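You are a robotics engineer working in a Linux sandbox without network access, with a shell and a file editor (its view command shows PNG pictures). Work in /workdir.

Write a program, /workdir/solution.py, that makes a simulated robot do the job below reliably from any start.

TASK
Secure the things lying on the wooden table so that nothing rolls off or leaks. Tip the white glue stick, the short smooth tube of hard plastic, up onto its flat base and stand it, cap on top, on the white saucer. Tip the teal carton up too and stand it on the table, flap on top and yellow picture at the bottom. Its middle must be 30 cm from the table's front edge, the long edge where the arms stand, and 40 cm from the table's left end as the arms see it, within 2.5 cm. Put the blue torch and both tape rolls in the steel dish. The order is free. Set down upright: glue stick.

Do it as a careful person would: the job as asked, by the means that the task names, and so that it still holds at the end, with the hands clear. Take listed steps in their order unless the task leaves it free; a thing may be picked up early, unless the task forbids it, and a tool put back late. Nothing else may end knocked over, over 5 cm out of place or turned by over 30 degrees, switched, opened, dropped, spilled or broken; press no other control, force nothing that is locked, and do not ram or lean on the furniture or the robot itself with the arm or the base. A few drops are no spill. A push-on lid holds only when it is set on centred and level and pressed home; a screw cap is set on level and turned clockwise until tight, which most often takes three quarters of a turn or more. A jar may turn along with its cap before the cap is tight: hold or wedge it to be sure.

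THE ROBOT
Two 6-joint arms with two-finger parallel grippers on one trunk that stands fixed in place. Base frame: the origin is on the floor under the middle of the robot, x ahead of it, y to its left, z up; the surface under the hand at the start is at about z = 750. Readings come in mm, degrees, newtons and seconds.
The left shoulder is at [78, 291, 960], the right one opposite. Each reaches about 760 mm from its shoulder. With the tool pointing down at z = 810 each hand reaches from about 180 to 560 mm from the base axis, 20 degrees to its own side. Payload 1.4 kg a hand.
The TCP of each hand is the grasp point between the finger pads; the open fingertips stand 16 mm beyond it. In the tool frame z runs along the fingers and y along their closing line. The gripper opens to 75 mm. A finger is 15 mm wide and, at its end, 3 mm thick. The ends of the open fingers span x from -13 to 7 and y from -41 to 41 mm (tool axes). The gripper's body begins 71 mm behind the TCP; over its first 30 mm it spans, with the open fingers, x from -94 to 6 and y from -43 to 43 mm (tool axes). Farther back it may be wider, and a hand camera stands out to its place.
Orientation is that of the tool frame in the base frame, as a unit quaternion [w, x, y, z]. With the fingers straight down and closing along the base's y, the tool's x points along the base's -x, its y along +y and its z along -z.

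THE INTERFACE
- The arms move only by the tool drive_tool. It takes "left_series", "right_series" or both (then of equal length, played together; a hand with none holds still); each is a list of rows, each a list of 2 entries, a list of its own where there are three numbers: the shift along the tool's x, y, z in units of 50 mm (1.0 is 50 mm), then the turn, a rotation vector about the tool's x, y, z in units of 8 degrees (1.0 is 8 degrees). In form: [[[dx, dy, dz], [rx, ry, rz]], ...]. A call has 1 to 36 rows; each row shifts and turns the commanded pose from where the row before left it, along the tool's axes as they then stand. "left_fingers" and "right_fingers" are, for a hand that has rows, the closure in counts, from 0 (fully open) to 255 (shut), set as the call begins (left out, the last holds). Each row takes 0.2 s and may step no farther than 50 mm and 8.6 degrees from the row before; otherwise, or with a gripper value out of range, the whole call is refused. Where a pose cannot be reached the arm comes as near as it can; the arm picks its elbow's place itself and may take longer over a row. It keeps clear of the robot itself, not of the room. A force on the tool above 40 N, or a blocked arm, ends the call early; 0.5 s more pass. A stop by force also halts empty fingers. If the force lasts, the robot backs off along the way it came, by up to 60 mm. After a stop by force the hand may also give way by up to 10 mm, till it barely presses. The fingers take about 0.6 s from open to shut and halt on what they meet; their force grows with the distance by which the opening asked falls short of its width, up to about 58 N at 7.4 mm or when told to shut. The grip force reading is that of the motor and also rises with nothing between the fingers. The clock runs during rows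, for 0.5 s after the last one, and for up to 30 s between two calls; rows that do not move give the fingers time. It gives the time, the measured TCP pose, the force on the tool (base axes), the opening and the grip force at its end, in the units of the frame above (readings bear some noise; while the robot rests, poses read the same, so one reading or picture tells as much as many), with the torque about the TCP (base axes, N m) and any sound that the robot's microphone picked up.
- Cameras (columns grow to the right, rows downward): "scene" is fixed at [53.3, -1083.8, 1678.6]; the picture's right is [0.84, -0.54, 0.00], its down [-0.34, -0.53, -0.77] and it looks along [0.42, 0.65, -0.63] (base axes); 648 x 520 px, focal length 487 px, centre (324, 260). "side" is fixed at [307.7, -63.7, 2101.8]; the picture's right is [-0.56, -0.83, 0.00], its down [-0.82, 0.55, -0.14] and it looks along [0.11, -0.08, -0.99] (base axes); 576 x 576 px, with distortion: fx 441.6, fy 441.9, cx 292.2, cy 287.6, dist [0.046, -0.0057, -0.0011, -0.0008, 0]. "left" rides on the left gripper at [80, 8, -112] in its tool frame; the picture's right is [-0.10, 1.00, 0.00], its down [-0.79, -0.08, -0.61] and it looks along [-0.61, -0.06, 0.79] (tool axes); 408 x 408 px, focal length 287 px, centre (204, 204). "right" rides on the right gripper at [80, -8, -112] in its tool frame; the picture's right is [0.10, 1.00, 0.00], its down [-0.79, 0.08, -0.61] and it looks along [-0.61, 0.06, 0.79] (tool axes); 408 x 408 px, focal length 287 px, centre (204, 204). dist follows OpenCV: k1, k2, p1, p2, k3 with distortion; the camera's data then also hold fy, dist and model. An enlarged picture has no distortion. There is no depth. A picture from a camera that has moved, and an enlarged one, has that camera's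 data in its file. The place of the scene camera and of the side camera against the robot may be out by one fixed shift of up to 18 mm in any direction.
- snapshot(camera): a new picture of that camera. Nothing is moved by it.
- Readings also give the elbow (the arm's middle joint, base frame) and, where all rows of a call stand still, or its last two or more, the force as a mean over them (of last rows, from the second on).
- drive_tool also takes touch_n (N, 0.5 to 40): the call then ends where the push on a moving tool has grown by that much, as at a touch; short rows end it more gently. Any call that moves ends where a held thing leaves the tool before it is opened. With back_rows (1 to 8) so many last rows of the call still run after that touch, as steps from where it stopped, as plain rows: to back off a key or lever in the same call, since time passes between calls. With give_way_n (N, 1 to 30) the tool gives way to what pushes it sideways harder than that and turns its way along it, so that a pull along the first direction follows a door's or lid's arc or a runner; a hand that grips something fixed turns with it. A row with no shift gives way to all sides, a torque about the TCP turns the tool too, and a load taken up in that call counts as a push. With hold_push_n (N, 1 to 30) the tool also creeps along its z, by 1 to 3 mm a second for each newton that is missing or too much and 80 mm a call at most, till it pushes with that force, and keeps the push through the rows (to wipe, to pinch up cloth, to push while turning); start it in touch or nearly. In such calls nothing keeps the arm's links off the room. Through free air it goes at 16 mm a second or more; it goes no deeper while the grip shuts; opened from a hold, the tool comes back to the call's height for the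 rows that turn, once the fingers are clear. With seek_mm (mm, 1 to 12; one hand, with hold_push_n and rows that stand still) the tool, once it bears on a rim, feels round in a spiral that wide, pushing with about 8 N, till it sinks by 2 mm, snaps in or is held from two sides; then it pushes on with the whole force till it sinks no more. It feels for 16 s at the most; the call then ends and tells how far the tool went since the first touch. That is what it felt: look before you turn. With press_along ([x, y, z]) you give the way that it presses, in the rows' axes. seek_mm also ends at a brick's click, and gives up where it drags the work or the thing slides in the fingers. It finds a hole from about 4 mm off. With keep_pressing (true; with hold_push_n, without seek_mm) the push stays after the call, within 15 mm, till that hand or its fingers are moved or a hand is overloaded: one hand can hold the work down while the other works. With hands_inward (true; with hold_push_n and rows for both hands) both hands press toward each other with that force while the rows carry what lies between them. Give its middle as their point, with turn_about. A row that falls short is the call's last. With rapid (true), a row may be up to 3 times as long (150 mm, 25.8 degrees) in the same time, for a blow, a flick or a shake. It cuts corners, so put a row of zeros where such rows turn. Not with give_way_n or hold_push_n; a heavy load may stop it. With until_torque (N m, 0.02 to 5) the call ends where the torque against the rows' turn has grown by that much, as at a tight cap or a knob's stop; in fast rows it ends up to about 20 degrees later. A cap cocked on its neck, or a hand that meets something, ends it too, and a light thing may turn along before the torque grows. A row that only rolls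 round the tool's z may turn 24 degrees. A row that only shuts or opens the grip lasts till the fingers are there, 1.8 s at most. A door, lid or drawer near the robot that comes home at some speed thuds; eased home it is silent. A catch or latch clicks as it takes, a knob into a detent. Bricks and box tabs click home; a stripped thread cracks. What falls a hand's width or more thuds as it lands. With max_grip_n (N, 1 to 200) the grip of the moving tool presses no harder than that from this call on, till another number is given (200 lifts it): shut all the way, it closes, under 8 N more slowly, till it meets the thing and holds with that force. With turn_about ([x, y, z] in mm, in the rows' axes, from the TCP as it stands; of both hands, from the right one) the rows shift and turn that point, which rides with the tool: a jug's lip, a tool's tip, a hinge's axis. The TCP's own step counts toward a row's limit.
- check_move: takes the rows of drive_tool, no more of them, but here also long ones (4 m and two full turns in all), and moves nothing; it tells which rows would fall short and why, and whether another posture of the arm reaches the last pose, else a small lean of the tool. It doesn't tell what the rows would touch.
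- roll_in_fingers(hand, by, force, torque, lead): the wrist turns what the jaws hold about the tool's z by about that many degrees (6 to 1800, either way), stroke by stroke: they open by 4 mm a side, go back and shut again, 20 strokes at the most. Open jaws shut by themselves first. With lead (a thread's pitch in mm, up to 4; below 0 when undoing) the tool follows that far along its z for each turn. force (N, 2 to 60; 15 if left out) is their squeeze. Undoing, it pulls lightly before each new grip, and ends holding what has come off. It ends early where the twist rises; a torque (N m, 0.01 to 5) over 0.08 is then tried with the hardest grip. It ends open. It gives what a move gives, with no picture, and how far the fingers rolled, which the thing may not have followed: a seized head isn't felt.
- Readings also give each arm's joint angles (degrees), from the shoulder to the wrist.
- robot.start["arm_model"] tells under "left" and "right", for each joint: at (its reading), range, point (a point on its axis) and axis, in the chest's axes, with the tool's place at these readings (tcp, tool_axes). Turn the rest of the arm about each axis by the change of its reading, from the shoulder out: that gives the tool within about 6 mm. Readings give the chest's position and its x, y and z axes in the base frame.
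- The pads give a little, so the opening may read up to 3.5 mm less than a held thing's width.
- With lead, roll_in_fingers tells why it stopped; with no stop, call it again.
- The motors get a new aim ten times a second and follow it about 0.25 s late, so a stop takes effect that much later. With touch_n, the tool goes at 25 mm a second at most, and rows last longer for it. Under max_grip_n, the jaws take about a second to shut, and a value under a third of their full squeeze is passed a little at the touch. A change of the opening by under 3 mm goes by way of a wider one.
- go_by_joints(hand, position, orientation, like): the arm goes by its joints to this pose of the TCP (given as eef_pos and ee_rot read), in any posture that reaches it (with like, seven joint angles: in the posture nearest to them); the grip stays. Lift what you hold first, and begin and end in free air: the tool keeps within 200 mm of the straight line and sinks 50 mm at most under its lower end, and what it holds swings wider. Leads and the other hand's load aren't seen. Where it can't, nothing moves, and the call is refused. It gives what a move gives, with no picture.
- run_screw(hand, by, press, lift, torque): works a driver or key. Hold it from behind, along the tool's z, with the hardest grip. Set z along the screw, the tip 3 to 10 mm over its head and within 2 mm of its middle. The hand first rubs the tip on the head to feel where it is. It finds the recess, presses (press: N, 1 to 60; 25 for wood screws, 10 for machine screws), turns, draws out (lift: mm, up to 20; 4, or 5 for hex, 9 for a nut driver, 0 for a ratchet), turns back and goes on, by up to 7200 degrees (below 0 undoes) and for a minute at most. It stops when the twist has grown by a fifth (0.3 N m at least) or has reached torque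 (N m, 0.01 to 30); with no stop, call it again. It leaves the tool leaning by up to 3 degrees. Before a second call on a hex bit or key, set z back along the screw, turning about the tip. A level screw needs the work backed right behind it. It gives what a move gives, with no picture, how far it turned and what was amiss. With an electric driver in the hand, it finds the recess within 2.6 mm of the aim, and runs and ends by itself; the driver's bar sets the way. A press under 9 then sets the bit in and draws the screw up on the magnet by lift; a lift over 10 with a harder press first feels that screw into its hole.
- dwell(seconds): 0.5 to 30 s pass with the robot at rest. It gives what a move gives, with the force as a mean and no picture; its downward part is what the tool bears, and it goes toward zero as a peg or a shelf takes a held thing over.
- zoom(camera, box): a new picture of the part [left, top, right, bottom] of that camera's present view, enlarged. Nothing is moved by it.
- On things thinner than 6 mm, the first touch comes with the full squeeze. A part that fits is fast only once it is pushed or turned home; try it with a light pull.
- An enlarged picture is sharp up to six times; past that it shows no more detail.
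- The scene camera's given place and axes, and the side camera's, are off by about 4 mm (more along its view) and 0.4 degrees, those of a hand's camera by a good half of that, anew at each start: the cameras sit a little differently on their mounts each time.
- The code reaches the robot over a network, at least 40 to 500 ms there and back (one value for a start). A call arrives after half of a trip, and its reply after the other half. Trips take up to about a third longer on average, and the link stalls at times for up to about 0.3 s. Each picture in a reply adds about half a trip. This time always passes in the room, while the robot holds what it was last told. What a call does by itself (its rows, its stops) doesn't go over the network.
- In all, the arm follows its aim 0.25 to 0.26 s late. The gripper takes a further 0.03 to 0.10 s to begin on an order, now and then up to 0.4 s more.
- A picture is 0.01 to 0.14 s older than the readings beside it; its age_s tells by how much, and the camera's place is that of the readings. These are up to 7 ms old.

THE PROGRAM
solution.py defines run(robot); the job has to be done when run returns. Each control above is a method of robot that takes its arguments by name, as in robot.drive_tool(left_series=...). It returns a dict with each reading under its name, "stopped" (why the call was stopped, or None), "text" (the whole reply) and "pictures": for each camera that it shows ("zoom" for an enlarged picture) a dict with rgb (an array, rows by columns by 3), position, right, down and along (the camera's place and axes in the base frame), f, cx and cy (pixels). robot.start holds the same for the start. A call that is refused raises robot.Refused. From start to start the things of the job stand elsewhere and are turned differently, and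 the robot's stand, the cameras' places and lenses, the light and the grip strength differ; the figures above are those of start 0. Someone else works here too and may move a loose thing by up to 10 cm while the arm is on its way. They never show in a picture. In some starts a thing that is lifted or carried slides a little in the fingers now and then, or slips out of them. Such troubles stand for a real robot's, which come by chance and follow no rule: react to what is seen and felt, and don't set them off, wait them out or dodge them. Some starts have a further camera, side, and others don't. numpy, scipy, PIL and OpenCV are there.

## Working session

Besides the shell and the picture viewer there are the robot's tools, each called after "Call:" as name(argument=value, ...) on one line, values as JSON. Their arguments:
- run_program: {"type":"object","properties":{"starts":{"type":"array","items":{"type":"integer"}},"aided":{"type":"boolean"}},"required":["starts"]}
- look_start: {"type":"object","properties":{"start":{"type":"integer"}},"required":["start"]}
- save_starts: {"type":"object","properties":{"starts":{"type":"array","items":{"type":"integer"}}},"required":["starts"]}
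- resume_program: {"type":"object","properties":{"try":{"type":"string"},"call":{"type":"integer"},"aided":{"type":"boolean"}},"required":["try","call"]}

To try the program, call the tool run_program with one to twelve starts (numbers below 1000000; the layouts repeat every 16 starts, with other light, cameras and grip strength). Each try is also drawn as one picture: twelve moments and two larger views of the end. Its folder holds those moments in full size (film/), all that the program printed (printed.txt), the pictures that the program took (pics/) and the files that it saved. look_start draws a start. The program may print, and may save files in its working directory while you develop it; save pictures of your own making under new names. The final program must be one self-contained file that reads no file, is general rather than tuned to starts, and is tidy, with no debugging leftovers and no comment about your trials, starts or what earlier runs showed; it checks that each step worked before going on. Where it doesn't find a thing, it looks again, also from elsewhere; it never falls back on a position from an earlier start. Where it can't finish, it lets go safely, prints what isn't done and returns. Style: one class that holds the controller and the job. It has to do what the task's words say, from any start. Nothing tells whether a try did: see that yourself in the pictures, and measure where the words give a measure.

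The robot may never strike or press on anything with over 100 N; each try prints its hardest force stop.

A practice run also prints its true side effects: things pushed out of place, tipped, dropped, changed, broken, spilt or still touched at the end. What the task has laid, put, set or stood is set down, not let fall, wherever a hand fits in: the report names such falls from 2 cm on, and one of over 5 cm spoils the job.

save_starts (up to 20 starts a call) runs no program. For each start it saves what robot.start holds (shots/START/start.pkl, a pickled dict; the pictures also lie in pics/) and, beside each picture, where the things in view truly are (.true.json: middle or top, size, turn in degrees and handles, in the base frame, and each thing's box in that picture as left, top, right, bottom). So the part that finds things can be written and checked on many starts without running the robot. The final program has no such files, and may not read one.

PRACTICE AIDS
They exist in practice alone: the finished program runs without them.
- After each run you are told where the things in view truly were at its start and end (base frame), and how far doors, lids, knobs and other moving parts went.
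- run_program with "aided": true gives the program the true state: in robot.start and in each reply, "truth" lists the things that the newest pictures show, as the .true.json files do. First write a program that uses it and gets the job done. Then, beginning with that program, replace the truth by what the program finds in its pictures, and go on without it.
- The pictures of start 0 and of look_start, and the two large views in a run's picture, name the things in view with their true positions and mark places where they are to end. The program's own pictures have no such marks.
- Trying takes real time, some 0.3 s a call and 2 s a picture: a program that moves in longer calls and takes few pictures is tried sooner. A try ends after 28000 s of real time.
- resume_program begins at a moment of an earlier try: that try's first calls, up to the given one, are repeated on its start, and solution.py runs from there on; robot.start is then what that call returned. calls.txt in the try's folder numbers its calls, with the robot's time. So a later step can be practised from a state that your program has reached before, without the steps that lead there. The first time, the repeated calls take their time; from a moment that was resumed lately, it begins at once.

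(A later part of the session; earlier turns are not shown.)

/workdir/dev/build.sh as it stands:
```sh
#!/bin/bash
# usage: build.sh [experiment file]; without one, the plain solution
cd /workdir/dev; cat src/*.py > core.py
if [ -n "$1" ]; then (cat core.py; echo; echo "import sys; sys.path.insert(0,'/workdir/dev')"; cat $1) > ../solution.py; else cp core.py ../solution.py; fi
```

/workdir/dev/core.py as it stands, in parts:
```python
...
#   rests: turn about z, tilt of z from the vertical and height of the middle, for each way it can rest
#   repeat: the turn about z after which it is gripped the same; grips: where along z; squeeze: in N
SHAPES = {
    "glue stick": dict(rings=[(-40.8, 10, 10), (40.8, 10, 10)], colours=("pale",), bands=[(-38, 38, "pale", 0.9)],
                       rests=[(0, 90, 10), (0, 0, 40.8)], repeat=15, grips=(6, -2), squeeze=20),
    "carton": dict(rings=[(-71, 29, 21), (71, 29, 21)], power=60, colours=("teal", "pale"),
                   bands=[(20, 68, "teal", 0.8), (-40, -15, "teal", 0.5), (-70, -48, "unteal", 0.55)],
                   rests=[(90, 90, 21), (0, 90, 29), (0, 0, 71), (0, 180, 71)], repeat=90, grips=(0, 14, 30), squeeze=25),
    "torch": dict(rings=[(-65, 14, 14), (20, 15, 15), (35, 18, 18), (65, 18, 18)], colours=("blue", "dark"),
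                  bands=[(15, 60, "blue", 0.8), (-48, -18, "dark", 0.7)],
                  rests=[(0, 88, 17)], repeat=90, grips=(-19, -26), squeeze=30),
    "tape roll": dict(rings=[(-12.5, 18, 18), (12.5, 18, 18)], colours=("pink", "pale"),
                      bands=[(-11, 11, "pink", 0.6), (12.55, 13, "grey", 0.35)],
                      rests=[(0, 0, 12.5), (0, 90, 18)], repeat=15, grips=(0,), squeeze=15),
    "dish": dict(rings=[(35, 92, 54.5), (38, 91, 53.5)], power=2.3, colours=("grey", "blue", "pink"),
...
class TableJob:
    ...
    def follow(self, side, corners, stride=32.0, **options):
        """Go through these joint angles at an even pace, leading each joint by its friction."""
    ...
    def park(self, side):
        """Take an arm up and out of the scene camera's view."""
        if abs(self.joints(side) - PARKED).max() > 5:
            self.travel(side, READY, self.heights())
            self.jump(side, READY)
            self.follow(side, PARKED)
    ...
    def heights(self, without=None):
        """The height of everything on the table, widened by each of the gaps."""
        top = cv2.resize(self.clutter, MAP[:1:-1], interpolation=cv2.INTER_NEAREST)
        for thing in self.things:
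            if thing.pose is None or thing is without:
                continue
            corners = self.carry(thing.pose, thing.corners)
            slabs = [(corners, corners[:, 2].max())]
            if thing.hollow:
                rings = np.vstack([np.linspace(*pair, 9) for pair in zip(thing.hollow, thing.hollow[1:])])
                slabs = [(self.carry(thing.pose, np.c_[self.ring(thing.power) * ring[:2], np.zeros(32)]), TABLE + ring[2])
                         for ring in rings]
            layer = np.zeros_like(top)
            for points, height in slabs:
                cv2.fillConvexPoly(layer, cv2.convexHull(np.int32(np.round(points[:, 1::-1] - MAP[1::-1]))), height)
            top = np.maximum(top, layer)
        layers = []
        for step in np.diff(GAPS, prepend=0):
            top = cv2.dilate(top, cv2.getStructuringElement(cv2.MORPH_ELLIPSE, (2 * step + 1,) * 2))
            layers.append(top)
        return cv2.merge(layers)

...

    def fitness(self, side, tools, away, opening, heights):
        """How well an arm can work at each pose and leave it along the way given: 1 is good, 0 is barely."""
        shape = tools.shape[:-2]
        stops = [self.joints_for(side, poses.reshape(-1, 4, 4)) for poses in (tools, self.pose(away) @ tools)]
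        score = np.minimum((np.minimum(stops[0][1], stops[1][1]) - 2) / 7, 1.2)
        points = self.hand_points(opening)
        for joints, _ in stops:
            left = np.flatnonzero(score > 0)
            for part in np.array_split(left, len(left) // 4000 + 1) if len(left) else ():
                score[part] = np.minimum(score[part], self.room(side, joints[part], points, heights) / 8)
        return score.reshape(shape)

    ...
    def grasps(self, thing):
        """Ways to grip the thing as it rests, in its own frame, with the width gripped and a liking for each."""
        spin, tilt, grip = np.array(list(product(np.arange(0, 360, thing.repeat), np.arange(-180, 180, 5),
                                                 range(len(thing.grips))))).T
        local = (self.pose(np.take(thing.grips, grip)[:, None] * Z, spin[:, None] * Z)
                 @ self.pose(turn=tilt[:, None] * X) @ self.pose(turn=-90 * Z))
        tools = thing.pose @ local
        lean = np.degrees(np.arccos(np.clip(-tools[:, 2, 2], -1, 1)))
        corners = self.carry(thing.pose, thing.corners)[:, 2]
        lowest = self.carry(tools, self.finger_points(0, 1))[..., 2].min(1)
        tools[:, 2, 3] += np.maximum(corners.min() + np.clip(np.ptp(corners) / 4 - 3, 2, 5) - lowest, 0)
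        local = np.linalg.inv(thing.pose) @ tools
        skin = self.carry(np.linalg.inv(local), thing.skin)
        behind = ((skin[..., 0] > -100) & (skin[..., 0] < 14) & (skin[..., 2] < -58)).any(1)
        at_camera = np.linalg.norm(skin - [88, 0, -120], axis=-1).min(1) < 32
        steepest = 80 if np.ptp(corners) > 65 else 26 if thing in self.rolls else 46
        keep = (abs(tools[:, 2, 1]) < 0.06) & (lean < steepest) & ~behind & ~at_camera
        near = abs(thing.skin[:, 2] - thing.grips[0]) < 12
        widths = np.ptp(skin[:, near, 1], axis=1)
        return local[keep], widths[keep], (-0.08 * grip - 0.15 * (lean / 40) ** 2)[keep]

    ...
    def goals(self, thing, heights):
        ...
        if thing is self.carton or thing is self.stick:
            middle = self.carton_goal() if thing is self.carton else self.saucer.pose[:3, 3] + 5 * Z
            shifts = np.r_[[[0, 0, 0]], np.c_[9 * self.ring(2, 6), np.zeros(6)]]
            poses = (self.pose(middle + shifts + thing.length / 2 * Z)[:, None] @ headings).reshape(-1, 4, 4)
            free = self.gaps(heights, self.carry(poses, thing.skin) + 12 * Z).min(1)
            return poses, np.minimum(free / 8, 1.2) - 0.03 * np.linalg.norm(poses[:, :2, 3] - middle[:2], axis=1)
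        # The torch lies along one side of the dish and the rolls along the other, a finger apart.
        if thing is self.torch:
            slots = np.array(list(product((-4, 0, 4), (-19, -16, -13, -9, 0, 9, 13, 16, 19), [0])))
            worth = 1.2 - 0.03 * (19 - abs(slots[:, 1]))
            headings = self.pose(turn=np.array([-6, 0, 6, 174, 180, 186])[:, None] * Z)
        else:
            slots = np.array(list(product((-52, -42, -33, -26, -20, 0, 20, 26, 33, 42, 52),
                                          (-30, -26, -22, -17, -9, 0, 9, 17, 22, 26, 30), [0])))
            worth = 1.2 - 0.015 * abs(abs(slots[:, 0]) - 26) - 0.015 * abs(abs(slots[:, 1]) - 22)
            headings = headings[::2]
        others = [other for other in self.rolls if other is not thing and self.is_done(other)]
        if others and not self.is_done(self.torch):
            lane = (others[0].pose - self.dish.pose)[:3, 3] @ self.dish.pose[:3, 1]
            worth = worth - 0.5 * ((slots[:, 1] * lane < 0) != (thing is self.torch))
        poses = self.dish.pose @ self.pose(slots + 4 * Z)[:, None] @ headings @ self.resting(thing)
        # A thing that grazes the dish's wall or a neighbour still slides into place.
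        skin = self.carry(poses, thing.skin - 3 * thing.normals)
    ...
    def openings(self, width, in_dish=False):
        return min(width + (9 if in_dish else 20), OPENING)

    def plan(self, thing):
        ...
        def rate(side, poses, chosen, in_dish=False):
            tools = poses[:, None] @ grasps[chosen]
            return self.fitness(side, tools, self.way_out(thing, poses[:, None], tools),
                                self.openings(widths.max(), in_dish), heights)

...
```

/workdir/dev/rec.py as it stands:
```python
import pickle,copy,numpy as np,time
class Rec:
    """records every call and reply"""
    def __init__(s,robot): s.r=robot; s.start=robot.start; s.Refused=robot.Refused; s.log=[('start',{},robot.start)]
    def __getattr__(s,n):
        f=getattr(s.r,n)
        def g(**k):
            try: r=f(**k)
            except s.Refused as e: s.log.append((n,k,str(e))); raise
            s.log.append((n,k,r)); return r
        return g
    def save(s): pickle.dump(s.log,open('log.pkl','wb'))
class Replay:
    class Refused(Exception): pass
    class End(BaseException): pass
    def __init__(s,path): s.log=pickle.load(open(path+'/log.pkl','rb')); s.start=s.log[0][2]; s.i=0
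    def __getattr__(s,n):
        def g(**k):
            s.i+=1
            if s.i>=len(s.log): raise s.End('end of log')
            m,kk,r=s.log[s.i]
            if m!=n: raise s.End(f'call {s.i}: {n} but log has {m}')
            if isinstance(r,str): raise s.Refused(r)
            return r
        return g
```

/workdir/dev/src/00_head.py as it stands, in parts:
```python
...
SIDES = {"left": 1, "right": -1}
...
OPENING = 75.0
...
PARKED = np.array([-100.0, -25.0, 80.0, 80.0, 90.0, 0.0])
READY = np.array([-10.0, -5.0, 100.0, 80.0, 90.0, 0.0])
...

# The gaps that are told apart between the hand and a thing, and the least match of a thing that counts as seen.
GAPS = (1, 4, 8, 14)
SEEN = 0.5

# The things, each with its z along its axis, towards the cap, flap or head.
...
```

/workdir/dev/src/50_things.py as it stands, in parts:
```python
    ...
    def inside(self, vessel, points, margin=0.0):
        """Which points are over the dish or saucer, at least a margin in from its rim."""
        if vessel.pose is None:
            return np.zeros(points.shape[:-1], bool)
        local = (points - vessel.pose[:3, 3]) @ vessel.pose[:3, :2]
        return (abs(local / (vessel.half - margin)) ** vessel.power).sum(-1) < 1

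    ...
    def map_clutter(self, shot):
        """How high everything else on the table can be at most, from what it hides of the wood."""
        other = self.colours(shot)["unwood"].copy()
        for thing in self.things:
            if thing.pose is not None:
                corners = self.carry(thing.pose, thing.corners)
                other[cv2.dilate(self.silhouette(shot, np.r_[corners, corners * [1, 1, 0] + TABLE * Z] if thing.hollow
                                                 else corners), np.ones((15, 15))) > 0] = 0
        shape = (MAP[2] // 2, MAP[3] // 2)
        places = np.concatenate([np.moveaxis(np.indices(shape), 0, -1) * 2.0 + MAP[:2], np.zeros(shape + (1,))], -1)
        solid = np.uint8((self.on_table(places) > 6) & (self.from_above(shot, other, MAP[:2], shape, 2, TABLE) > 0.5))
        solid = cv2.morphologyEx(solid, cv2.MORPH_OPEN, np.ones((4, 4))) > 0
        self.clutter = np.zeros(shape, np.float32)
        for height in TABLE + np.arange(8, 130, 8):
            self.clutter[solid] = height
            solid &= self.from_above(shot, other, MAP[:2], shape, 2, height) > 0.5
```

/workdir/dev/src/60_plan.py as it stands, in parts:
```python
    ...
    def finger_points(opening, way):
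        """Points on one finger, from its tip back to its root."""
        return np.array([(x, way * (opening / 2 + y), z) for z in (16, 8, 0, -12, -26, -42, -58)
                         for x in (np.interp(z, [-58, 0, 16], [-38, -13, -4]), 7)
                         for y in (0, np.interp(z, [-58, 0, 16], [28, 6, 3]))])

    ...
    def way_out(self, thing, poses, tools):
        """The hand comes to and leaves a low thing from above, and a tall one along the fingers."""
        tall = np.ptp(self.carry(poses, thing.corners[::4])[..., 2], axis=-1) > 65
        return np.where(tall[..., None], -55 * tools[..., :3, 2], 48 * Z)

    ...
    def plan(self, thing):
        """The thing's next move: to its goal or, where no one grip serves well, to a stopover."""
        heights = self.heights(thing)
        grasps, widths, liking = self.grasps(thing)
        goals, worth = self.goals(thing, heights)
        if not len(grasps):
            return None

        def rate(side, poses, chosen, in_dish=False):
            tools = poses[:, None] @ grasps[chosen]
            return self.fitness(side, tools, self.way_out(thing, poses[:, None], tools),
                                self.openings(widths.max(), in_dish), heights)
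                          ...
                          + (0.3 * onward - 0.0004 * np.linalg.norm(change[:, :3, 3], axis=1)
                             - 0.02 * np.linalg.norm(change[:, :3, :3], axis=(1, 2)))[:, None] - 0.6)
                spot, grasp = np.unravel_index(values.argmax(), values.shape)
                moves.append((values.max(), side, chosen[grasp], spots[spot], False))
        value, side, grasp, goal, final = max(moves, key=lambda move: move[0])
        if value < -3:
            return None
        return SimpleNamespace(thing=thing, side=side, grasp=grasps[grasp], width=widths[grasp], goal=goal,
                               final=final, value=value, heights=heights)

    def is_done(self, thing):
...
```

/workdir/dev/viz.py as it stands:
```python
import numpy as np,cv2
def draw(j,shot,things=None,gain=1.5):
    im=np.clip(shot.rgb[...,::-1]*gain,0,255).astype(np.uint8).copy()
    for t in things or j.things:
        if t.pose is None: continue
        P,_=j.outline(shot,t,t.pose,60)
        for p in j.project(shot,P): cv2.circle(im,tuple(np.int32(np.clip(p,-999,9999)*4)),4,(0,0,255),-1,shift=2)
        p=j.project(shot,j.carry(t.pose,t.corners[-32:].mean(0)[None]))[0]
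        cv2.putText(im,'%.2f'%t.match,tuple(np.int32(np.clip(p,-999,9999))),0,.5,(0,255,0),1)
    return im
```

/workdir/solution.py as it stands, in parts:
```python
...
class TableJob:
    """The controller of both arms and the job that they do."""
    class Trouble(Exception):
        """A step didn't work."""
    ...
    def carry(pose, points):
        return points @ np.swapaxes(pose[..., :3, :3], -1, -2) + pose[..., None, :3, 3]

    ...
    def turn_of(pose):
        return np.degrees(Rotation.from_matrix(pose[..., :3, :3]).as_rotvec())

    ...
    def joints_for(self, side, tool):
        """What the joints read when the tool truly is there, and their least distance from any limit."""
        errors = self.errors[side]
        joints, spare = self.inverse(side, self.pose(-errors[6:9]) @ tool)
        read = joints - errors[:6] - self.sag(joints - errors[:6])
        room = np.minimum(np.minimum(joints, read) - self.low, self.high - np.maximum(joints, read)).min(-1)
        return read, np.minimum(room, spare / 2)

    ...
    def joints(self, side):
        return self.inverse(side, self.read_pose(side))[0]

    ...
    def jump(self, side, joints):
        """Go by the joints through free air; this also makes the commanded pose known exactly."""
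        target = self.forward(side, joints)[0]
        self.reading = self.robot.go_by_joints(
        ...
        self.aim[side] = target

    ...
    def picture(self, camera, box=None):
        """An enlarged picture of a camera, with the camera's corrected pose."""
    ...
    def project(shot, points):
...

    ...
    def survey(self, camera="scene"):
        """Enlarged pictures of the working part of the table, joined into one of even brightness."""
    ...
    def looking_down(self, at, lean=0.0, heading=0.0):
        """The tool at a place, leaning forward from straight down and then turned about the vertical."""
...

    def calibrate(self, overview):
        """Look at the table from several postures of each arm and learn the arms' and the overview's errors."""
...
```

View /workdir/pics/t.png

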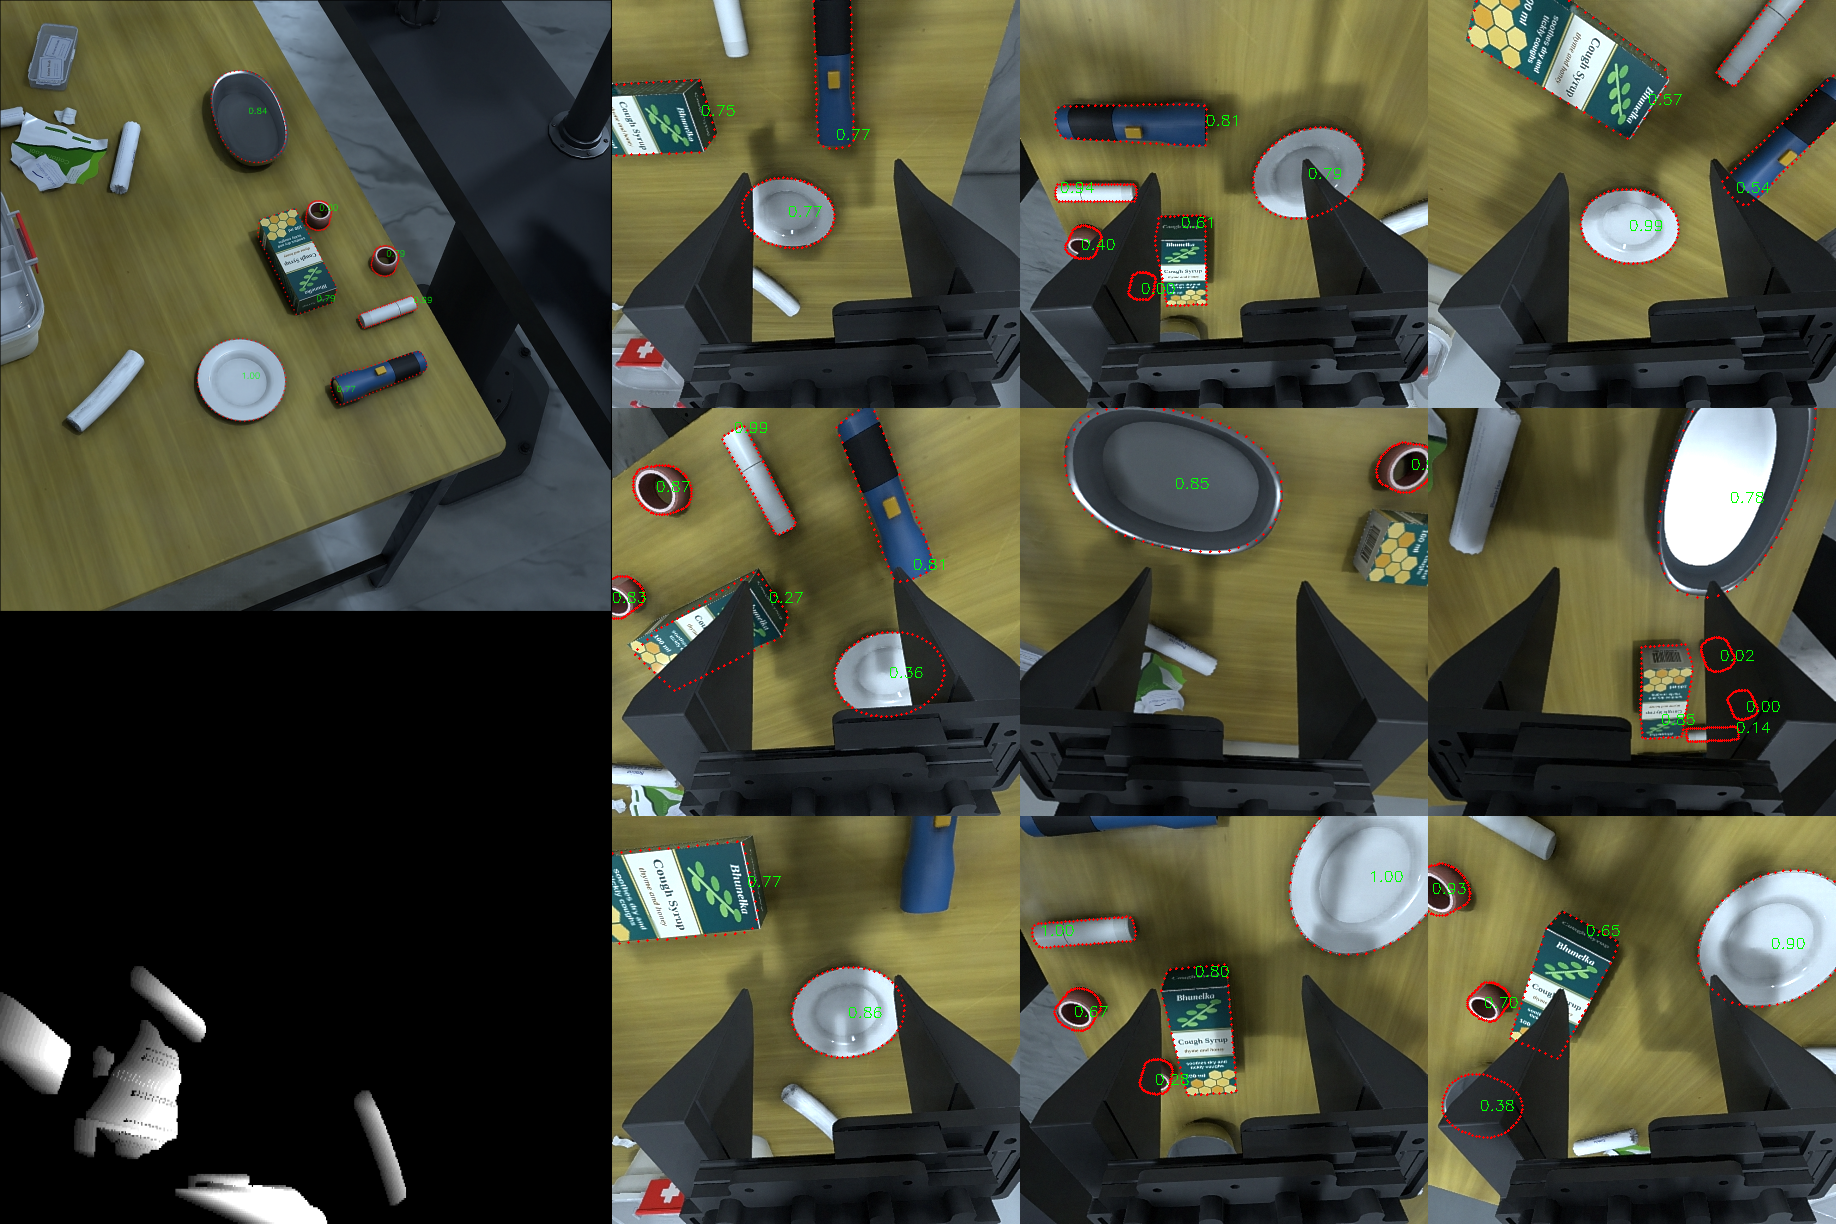

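```bash
cd /workdir; python3 - <<'E'
p='dev/src/60_plan.py'; s=open(p).read()
def rep(a,b):
    global s
    assert a in s,a
    s=s.replace(a,b)
rep("""            slabs = [(corners, corners[:, 2].max())]
""","""            slabs = [(corners[at:at + 64], corners[at:at + 64, 2].max()) for at in range(0, len(corners) - 32, 32)]
""")
rep("def fitness(self, side, tools, away, opening, heights):","def fitness(self, side, tools, away, opening, heights, ample):")
rep("points, heights) / 8)","points, heights) / ample)")
rep("corners.min() + np.clip(np.ptp(corners) / 4 - 3, 2, 5) - lowest","corners.min() + thing.lowest - lowest")
rep("(-19, -16, -13, -9, 0, 9, 13, 16, 19)","(-14, -12, -9, -5, 0, 5, 9, 12, 14)")
rep("worth = 1.2 - 0.03 * (19 - abs(slots[:, 1]))","worth = 1.3 - 0.06 * (14 - abs(slots[:, 1]))")
rep("(-52, -42, -33, -26, -20, 0, 20, 26, 33, 42, 52)","(-52, -42, -35, -29, -24, -12, 0, 12, 24, 29, 35, 42, 52)")
rep("(-30, -26, -22, -17, -9, 0, 9, 17, 22, 26, 30)","(-27, -24, -21, -17, -9, 0, 9, 17, 21, 24, 27)")
rep("worth = 1.2 - 0.015 * abs(abs(slots[:, 0]) - 26) - 0.015 * abs(abs(slots[:, 1]) - 22)","worth = 1.3 - 0.025 * abs(abs(slots[:, 0]) - 29) - 0.015 * abs(abs(slots[:, 1]) - 23)")
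rep("(9 if in_dish else 20)","(8 if in_dish else 20)")
rep("self.openings(widths.max(), in_dish), heights)","self.openings(widths.max(), in_dish) - 2 * in_dish, heights, 4 if in_dish else 8)")
open(p,'w').write(s)
p='dev/src/00_head.py'; s=open(p).read()
rep("grips=(6, -2), squeeze=20","grips=(6, -2), lowest=2, squeeze=20")
rep("grips=(0, 14, 30), squeeze=25","grips=(0, 14, 30),\n                   lowest=5, squeeze=25")
rep("grips=(-19, -26), squeeze=30","grips=(-19, -26), lowest=7, squeeze=30")
rep("grips=(0,), squeeze=15","grips=(0,), lowest=8, squeeze=15")
rep("grips: where along z; squeeze: in N","grips: where along z\n#   lowest: the fingertips' least height over what it rests on; squeeze: in N")
open(p,'w').write(s)
E
cd dev; cat src/*.py > core.py; cd ..; python3 dev/t21.py 0 1 2 3 4 5 6 7 > /tmp/a.txt & python3 dev/t21.py 8 9 10 11 12 13 14 15 > /tmp/b.txt; wait; cat /tmp/a.txt /tmp/b.txt
```

```text
0: tor:r1.16/43[-4. 14. 23.] tap:r1.43/5[ 29. -21.  19.] tap:r1.17/15[-24. -24.  19.] car:l0.78/25 glu:r1.13/-30 5s
1: tor:l1.29/38[ 0. 12. 21.] tap:r1.33/-0[ 29. -24.  19.] tap:r1.13/5[-24. -24.  19.] car:r1.28/-5 glu:l0.90/-0>[330. 110.] glu:r1.36/-30 9s
2: tor:r1.30/38[  4. -12.  21.] tap:r1.43/5[-29.  21.  19.] tap:r1.08/10[24. 27. 21.] car:r1.30/-15 glu:r0.82/-30 5s
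3: tor:l1.21/38[  0. -12.  21.] tap:r1.32/20[24. 24. 19.] tap:r1.29/5[-29.  24.  19.] car:l1.22/-25 glu:l1.33/35 4s
4: tor:l1.30/17[ 0. 12. 21.] tap:r1.19/15[-29. -24.  19.] tap:r1.32/nan[ 24. -24.  19.] car:l1.09/45 glu:r1.26/-30 3s
5: tor:l1.11/42[ 4. 12. 24.] tap:r1.33/5[ 29. -24.  19.] tap:r1.15/-0[-29. -24.  19.] car:l0.78/25 glu:r1.18/-30 4s
6: tor:l0.77/13>[400. -50.] tor:r1.41/13[  0. -12.  21.] tap:r1.33/nan[-29.  24.  19.] tap:r1.32/-0[24. 24. 19.] car:l1.22/-25 glu:l1.29/40 6s
7: tor:l0.60/32>[ 480. -130.] tor:r1.36/-3[ 0. 12. 21.] tap:r1.33/-0[-29. -24.  19.] tap:r1.30/10[ 24. -24.  19.] car:r0.87/25>[510.  20.] car:l1.40/-20 glu:l1.13/35 7s
8: tor:l0.89/-2>[380. 120.] tor:r1.41/-13[  0. -12.  21.] tap:r1.33/-0[-29.  24.  19.] tap:r1.32/-0[24. 24. 19.] car:r1.30/-15 glu:r0.82/-30 6s
9: tor:l0.79/2>[370. -80.] tor:r1.42/13[ -4. -12.  21.] tap:r1.42/15[29. 21. 19.] tap:r1.04/5[-24.  27.  22.] car:l1.22/-25 glu:l1.33/35 5s
10: tor:l0.89/-2>[330. 170.] tor:r1.33/33[  0. -12.  21.] tap:r1.32/-0[24. 24. 19.] tap:r1.27/-0[-29.  24.  19.] car:r1.28/-5 glu:l0.90/-0>[330. 110.] glu:r1.36/-30 10s
11: tor:l0.46/27>[520. -80.] tor:r1.31/12[-0. 12. 21.] tap:r1.32/10[ 29. -24.  19.] tap:r1.33/5[-29. -24.  19.] car:l1.22/-25 glu:l1.33/35 5s
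12: tor:r1.20/37[  0. -12.  21.] tap:r1.33/-0[29. 24. 19.] tap:r1.20/-0[-24.  24.  19.] car:l0.94/-0>[410. -10.] car:l1.40/-20 glu:r1.18/-30 8s
13: tor:l0.91/37[  0. -12.  21.] tap:r1.33/-0[29. 24. 19.] tap:r1.31/10[-24.  24.  19.] car:l1.11/35 glu:r1.26/-30 5s
14: tor:l1.24/32[ -4. -12.  21.] tap:r1.43/5[29. 21. 19.] tap:r1.11/15[-24.  27.  20.] car:l1.22/-25 glu:l1.08/40 5s
15: tor:l0.76/2>[470. 310.] tor:l1.16/42[  4. -12.  22.] tap:r1.33/-0[29. 24. 19.] tap:r1.13/15[-29.  24.  19.] car:l1.11/35 glu:r1.26/-30 6s/workdir/dev/t21.py:27: RuntimeWarning: invalid value encountered in arccos
  a=t.pose@m.grasp; lean=np.degrees(np.arccos(-a[2,2]))*np.sign(-a[2,0])
```

```bash
cd /workdir/dev; cat > src/70_job.py <<'E'

    # ---------------------------------------------------------------- keeping track of the things

    def hand_picture(self, side, load=None):
        """A picture from a hand, with the parts marked that its fingers and its load hide."""
        shot, tool = self.picture(side), self.tool(side)
        parts = [self.finger_points(self.reading[side + "_width"], way) for way in (-1, 1)]
        parts += [np.array(list(product((-94, -6), (-70, 70), (-58, -71))))] + ([] if load is None else [load])
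        shot.hidden = [self.carry(tool, part) for part in parts]
        return shot

    def find(self, shot, thing):
        """Look for a thing where it was and then anywhere in the picture; returns whether it is seen."""
        twins = [roll.pose[:3, 3] for roll in self.rolls
                 if thing in self.rolls and roll is not thing and roll.pose is not None]
        stowed = thing in (self.torch, *self.rolls) and self.is_done(thing)

        def allowed(points):
            free = ~(stowed & self.inside(self.dish, points, -10))
            for twin in twins:
                free = free & (np.linalg.norm((points - twin)[..., :2], axis=-1) > 28)
            return free

        found = [(None, 0.0) if thing.pose is None or stowed else self.confirm(shot, thing, thing.pose)]
        if found[0][1] < SURE:
            found.append(self.search(shot, thing, allowed))
        pose, match = max(found, key=lambda item: item[1])
        if match >= (SURE if stowed else SEEN):
            if thing is self.dish and thing.pose is not None:
                pose = pose @ self.pose(turn=180 * Z * (pose[:3, 0] @ thing.pose[:3, 0] < 0))
                for content in filter(self.is_done, (self.torch, *self.rolls)):
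                    content.pose = pose @ np.linalg.inv(thing.pose) @ content.pose
            thing.pose, thing.match = pose, match
        return stowed or match >= SEEN

    def look_over(self):
        """Bring every thing's pose up to date from above; what isn't seen there is sought with the hands."""
        for side in SIDES:
            self.park(side)
        self.overview = self.overview or self.survey()
        lost = {thing: thing.pose for thing in sorted(self.things, key=self.is_done)
                if not self.find(self.overview, thing)}
        for thing in lost:
            thing.pose = None
        self.map_clutter(self.overview)
        self.overview = None
        for thing, last in lost.items():
            self.seek(thing, last)

    def seek(self, thing, last):
        """Look for a thing with the hands' cameras, first over the place where it was."""
        places = [(x, y) for x in (330, 480) for y in (200, 50, -100, -250)]
        for x, y in ([] if last is None else [last[:2, 3]]) + places:
            views = np.array([self.looking_down([x + 60, y, height], lean, heading)
                              for height, lean, heading in product((930, 900), (0, 20, 35), (0, -40, 40))])
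            heights = self.heights()
            fits = {side: self.fitness(side, views, 10 * Z, OPENING, heights, 12) for side in SIDES}
            side = max(SIDES, key=lambda side: fits[side].max())
            if fits[side].max() > 0.4:
                self.go_over(side, views[np.argmax(np.minimum(fits[side], 1))], heights)
                if self.find(self.hand_picture(side), thing):
                    return

    # ---------------------------------------------------------------- moving one thing

    def go_over(self, side, tool, heights, load=None):
        """Bring one hand to a pose in free air, with the other out of its way."""
        for other in SIDES.keys() - {side}:
            self.park(other)
        self.travel(side, self.joints_for(side, tool)[0], heights, load)

    def holds(self, move):
        return abs(self.reading[move.side + "_width"] + 1.5 - move.width) < 6

    def pick(self, move):
        """Check from close by that the thing is still there, then grip and lift it."""
        side, thing = move.side, move.thing
        away = self.pose(self.way_out(thing, thing.pose, thing.pose @ move.grasp))
        self.set_fingers(side, OPENING)
        self.go_over(side, away @ thing.pose @ move.grasp, self.heights())
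        pose, match = self.confirm(self.hand_picture(side), thing, thing.pose)
        if match < SEEN or np.abs(pose - thing.pose)[:3, 3].max() > 12 or pose[:3, 2] @ thing.pose[:3, 2] < 0.9:
            raise self.Trouble(f"the {thing.name} isn't where it was")
        thing.pose, tool = pose, pose @ move.grasp
        self.set_fingers(side, self.openings(move.width, self.inside(self.dish, pose[:3, 3])))
        self.straight(side, self.pose(0.5 * away[:3, 3]) @ tool)
        self.settle(side, self.pose(0.5 * away[:3, 3]) @ tool, 2.5)
        self.straight(side, tool, touch_n=TOUCH)
        if self.settle(side, tool) > 5:
            raise self.Trouble(f"the fingers don't get round the {thing.name}")
        self.set_fingers(side, 0, thing.squeeze)
        if not self.holds(move):
            raise self.Trouble(f"the fingers missed the {thing.name}")
        move.origin = pose
        self.straight(side, self.pose(LIFT * Z) @ tool)

    def bring(self, move, goal):
        """Carry the held thing over a pose."""
        load = self.carry(np.linalg.inv(move.grasp), move.thing.skin[::2])
        self.go_over(move.side, self.pose(LIFT * Z) @ goal @ move.grasp, move.heights, load)
        if not self.holds(move):
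            raise self.Trouble(f"the {move.thing.name} slipped")

    def check_vessel(self, move):
        """Look whether the dish or saucer under the held thing is still there, and follow a small shift of it."""
        vessel = self.saucer if move.thing is self.stick else self.dish
        shot = self.hand_picture(move.side, self.carry(np.linalg.inv(move.grasp), move.thing.corners))
        pose, match = self.confirm(shot, vessel, vessel.pose)
        move.vessel = pose, match

    def lower(self, move, goal):
        """Lower the held thing in small steps until it bears on something."""
        side, tool = move.side, goal @ move.grasp
        self.straight(side, self.pose(15 * Z) @ tool, touch_n=TOUCH)
        self.settle(side, self.pose(15 * Z) @ tool)
        for height in range(11, -16, -3):
            self.straight(side, self.pose(height * Z) @ tool)
            if self.tool(side)[2, 3] - tool[2, 3] - height > 5:
                return self.straight(side, self.tool(side))
        raise self.Trouble(f"the {move.thing.name} meets nothing to rest on")

    def let_go(self, move, goal):
        """Open the fingers and draw the hand clear."""
        side, thing = move.side, move.thing
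        self.set_fingers(side, self.openings(move.width, self.inside(self.dish, goal[:3, 3])))
        thing.pose, move.origin = goal, None
        tool = self.tool(side)
        self.straight(side, self.pose(self.way_out(thing, goal, tool)) @ tool)

    def make(self, move):
        """Carry out a planned move, and see from the hand how the thing has come to rest."""
        side, thing = move.side, move.thing
        self.pick(move)
        self.bring(move, move.goal)
        if move.final and thing is not self.carton:
            self.check_vessel(move)
        self.lower(move, move.goal)
        self.let_go(move, move.goal)
        thing.stopovers += not move.final
        self.set_fingers(side, OPENING)
        pose, match = self.confirm(self.hand_picture(side), thing, move.goal)
        if match >= SEEN:
            thing.pose, thing.match = pose, match

    def recover(self, move):
        """After a trouble, put back what is still held, and get the hand up and open."""
        side = move.side
        move.thing.failures.append((side, move.grasp))
        if move.origin is not None and self.holds(move):
            self.straight(side, self.pose(30 * Z) @ self.tool(side))
            origin = move.origin
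            self.bring(move, origin)
            self.lower(move, origin)
            self.let_go(move, origin)
        else:
            self.set_fingers(side, min(self.reading[side + "_width"] + 12, OPENING))
            self.straight(side, self.pose(LIFT * Z) @ self.tool(side))

    # ---------------------------------------------------------------- the job

    def get_ready(self):
        for side in SIDES:
            self.jump(side, READY)
            self.follow(side, PARKED)
        self.overview = self.survey()
        self.calibrate(self.overview)
        self.find_corner(self.overview)

    def undone(self):
        return [thing for thing in (self.torch, *self.rolls, self.carton, self.stick) if not self.is_done(thing)]

    def work(self):
        self.get_ready()
        for _ in range(16):
            self.look_over()
            move = next(filter(None, map(self.plan, self.undone())), None)
            if move is None:
                break
            try:
                self.make(move)
            except self.Trouble as trouble:
                print(trouble)
                self.recover(move)
        for side in SIDES:
            self.park(side)
        print("Not done: " + ", ".join(thing.name for thing in self.undone()) if self.undone() else "Done.")


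def run(robot):
    TableJob(robot).work()
E
python3 - <<'E'
def edit(p,*pairs):
    s=open(p).read()
    for a,b in pairs:
        assert a in s,a
        s=s.replace(a,b)
    open(p,'w').write(s)
edit('src/00_head.py',("""# The gaps that are told apart between the hand and a thing, and the least match of a thing that counts as seen.
GAPS = (1, 4, 8, 14)
SEEN = 0.5
""","""# The gaps that are told apart between the hand and a thing, how high a thing is lifted, and the push that stops a hand.
GAPS, LIFT, TOUCH = (1, 4, 8, 14), 48.0, 12.0

# The least match with a picture for a thing to count as seen, and as surely seen.
SEEN, SURE = 0.5, 0.72
"""))
edit('src/60_plan.py',("48 * Z)","LIFT * Z)"),
("""        heights = self.heights(thing)
        grasps""","""        vessel = self.saucer if thing is self.stick else thing if thing is self.carton else self.dish
        if thing.pose is None or vessel.pose is None:
            return None
        heights = self.heights(thing)
        grasps"""),
("final=final, value=value, heights=heights)","final=final, value=value, heights=heights, origin=None)"))
edit('src/50_things.py',("np.arange(8, 130, 8)","np.arange(8, 160, 8)"))
E
cat > ed.py <<'E'
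def edit(p,*pairs):
    p='/workdir/dev/src/'+p if '/' not in p else p
    s=open(p).read()
    for a,b in pairs:
        assert s.count(a)==1,(s.count(a),a)
        s=s.replace(a,b)
    open(p,'w').write(s)
E
cat > dbg.py <<'E'
from rec import Rec
from dbgcls import make_debug
def run(robot):
    import traceback
    R=Rec(robot); j=make_debug(TableJob,globals())(R)
    try: j.work()
    except Exception: print(traceback.format_exc()[-900:])
    finally: R.save(); j.finish()
E
cat > dbgcls.py <<'E'
import numpy as np, cv2, time, pickle, os
from types import SimpleNamespace
from viz import draw
def make_debug(Base,G,outdir='.'):
    np.set_printoptions(precision=1,suppress=True,linewidth=200)
    class D(Base):
        def __init__(s,r):
            s.lines=[]; s.n=0; s.t0=time.process_time(); s.insearch=False; s.states=[]; super().__init__(r)
        def log(s,*a,show=False):
            n=len(s.robot.log) if not hasattr(type(s.robot),'End') else s.robot.i
            t=' '.join(str(x) for x in a); s.lines.append(f"[{n} t={s.reading['clock']:.0f} cpu={time.process_time()-s.t0:.0f}] "+t)
            if show: print(t)
        def finish(s):
            open(outdir+'/dbg.txt','w').write('\n'.join(s.lines)+'\n'); pickle.dump(s.states,open(outdir+'/states.pkl','wb'))
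        def rel(s,p): return (p[:3,3]-s.corner[:3,3])@s.corner[:3,:3]
        def save(s,shot,things,tag):
            im=draw(s,shot,things)
            for part in getattr(shot,'hidden',()):
                cv2.polylines(im,[cv2.convexHull(np.int32(np.clip(s.project(shot,part),-5000,5000)))],True,(255,128,0),1)
            cv2.putText(im,tag,(4,16),0,.55,(0,255,255),2); s.n+=1
            cv2.imwrite(f'{outdir}/d{s.n:02d}_{shot.camera}.jpg',im)
            sh=SimpleNamespace(**{k:v for k,v in vars(shot).items() if k not in('masks','light')}); sh.rgb=np.uint8(np.clip(shot.rgb,0,255))
            s.states.append(dict(n=s.n,tag=tag,shot=sh,poses=[t.pose for t in s.things],corner=s.corner,wood=dict(s.wood),
                                 tool={k:s.tool(k) for k in('left','right')},move=getattr(s,'mv',None)))
        def find_corner(s,shot):
            super().find_corner(shot); s.log('corner',s.corner[:3,3],s.turn_of(s.corner)[2].round(2),'sights',len(s.sights),show=True)
            for k in s.errors: s.log(k,s.errors[k],len(s.fingertips[k]))
        def search(s,shot,thing,*a):
            s.insearch=True; r=super().search(shot,thing,*a); s.insearch=False
            s.log('  search',shot.camera,thing.name,None if r[0] is None else r[0][:3,3],round(float(r[1]),2)); return r
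        def confirm(s,shot,thing,pose):
            p,m=super().confirm(shot,thing,pose)
            if not s.insearch:
                s.log('  confirm',shot.camera,thing.name,p[:3,3],'d',(p-pose)[:2,3],s.turn_of(p@np.linalg.inv(pose))[2].round(1),round(float(m),2))
                if shot.camera!='scene' or hasattr(shot,'hidden'): s.save(shot,[SimpleNamespace(**{**vars(thing),'pose':p,'match':m})],thing.name)
            return p,m
        def map_clutter(s,shot):
            super().map_clutter(shot); s.save(shot,s.things,'overview')
        def make(s,m):
            a=m.thing.pose@m.grasp; b=m.goal@m.grasp; L=lambda a:round(float(np.degrees(np.arccos(np.clip(-a[2,2],-1,1)))))
            s.mv=dict(name=m.thing.name,side=m.side,grasp=m.grasp,goal=m.goal,final=m.final,width=m.width)
            s.log(f'{m.thing.name[:5]} {m.side[0]} {"goal" if m.final else "stop"} v{m.value:.2f} lean {L(a)}>{L(b)}',m.goal[:3,3].round(),show=True)
            super().make(m)
        def settle(s,side,target,*a):
            n=len(s.robot.log); d0=(s.tool(side)-target)[:3,3]; r=super().settle(side,target,*a)
            s.log('  settle',d0,'->',(s.tool(side)-target)[:3,3],s.turn_of(s.tool(side)@np.linalg.inv(target)),'calls',len(s.robot.log)-n,'bias',s.bias[side]); return r
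        def straight(s,side,target,*a,**k):
            super().straight(side,target,*a,**k)
            s.log('  straight',target[:3,3],'miss',(s.tool(side)-target)[:3,3],'F',np.array(s.reading[side+'_ft_force']),'w',s.reading[side+'_width'])
        def travel(s,side,joints,*a):
            super().travel(side,joints,*a); s.log('  travel',side,np.array(joints),'miss',s.joints(side)-joints)
        def set_fingers(s,side,o,*a):
            r=super().set_fingers(side,o,*a); s.log('  fingers',round(float(o),1),'->',r,s.reading[side+'_grip_force']); return r
        def send(s,*a,**k):
            try: super().send(*a,**k)
            except s.Trouble as e: s.log('  STOP',s.reading['text'][:260].replace('\n',' | ')); raise
        def recover(s,m):
            s.log('RECOVER'); super().recover(m)
    return D
E
./build.sh dbg.py; python3 -c "import ast;ast.parse(open('/workdir/solution.py').read())"
```

```text
(no output)
```

Call:
run_program(starts=[5])

```text
start 5: the program ran to its end; ended at 713 s after 315 calls; force stops 0; side effects: none; picture: runs/008_start5/film.png
truly, at the start (base frame, mm): glue stick middle [314.0, 118.0, 760.0], turned -90.0 degrees; saucer top [543.0, 140.0, 755.0], turned -179.0 degrees; cough syrup carton middle [400.0, 1.0, 771.0], turned 0.0 degrees; table top top [715.0, -250.0, 750.0], turned -90.0 degrees; pocket torch middle [366.0, 204.0, 767.0], turned 0.0 degrees; dressing dish top [364.0, -257.0, 754.0], turned 82.0 degrees; plaster tape roll middle [275.0, 43.0, 762.0], turned 98.0 degrees; plaster tape roll middle [332.0, -63.0, 762.0], turned 73.0 degrees; glue stick cap middle [282.0, 118.0, 760.0], turned -90.0 degrees; torch switch middle [369.0, 204.0, 784.0], slid to 0.0 (shut 0.0, open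 8.0); carton flap middle [400.0, 73.0, 771.0], turned to -0.0 degrees (shut 0.0, open 88.0); steel dressing dish middle [364.0, -257.0, 769.0], turned 82.0 degrees; saucer middle [543.0, 140.0, 759.0], turned -179.0 degrees; long wrapped bandage middle [566.0, -266.0, 762.0]
truly, at the end (base frame, mm): glue stick middle [543.0, 140.0, 791.0], turned -25.0 degrees; saucer top [543.0, 140.0, 755.0], turned -179.0 degrees; cough syrup carton middle [547.0, -44.0, 821.0], turned -129.0 degrees; table top top [715.0, -250.0, 750.0], turned -90.0 degrees; pocket torch middle [385.0, -252.0, 771.0], turned -101.0 degrees; dressing dish top [373.0, -254.0, 754.0], turned 77.0 degrees; plaster tape roll middle [345.0, -275.0, 767.0], turned -4.0 degrees; plaster tape roll middle [356.0, -228.0, 766.0], turned -15.0 degrees
truly, parts that move: torch switch slides from 0 (shut) to 8 (open) mm: 0 at the start, 0 to 0 on the way, 0 at the end; carton flap turns from 0 (shut) to 88 (open) degrees: -0 at the start, -0 to -0 on the way, -0 at the end; clear case lid turns from 0 (shut) to 95 (open) degrees: -0 at the start, -0 to -0 on the way, -0 at the end; red latch turns from 0 (shut) to 70 (open) degrees: 0 at the start, 0 to 0 on the way, 0 at the end; first-aid box lid turns from 0 (shut) to 90 (open) degrees: -0 at the start, -0 to -0 on the way, -0 at the end
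corner [250.4 347.8 750. ] -0.19 sights 11
torch r goal v0.96 lean 32>32 [ 381. -260.  777.]
tape  r goal v1.33 lean 5>5 [ 343. -286.  769.]
tape  r goal v0.20 lean 20>20 [ 350. -225.  772.]
the tape roll isn't where it was
carto r stop v0.93 lean 0>0 [409. -13. 771.]
tape  r goal v0.48 lean 5>5 [ 350. -230.  775.]
carto r goal v1.40 lean 20>70 [549. -53. 821.]
glue  l stop v0.91 lean 0>0 [350. 107. 760.]
glue  r goal v1.36 lean 30>60 [548. 138. 796.]
the right arm stopped: stopped in row 3 (right hand): the force on the tool changed by as much as was asked; the commanded pose now lies on the row's line, as far along as the tool got
glue  l goal v1.33 lean 35>55 [548. 138. 796.]
Not done: glue stick
```

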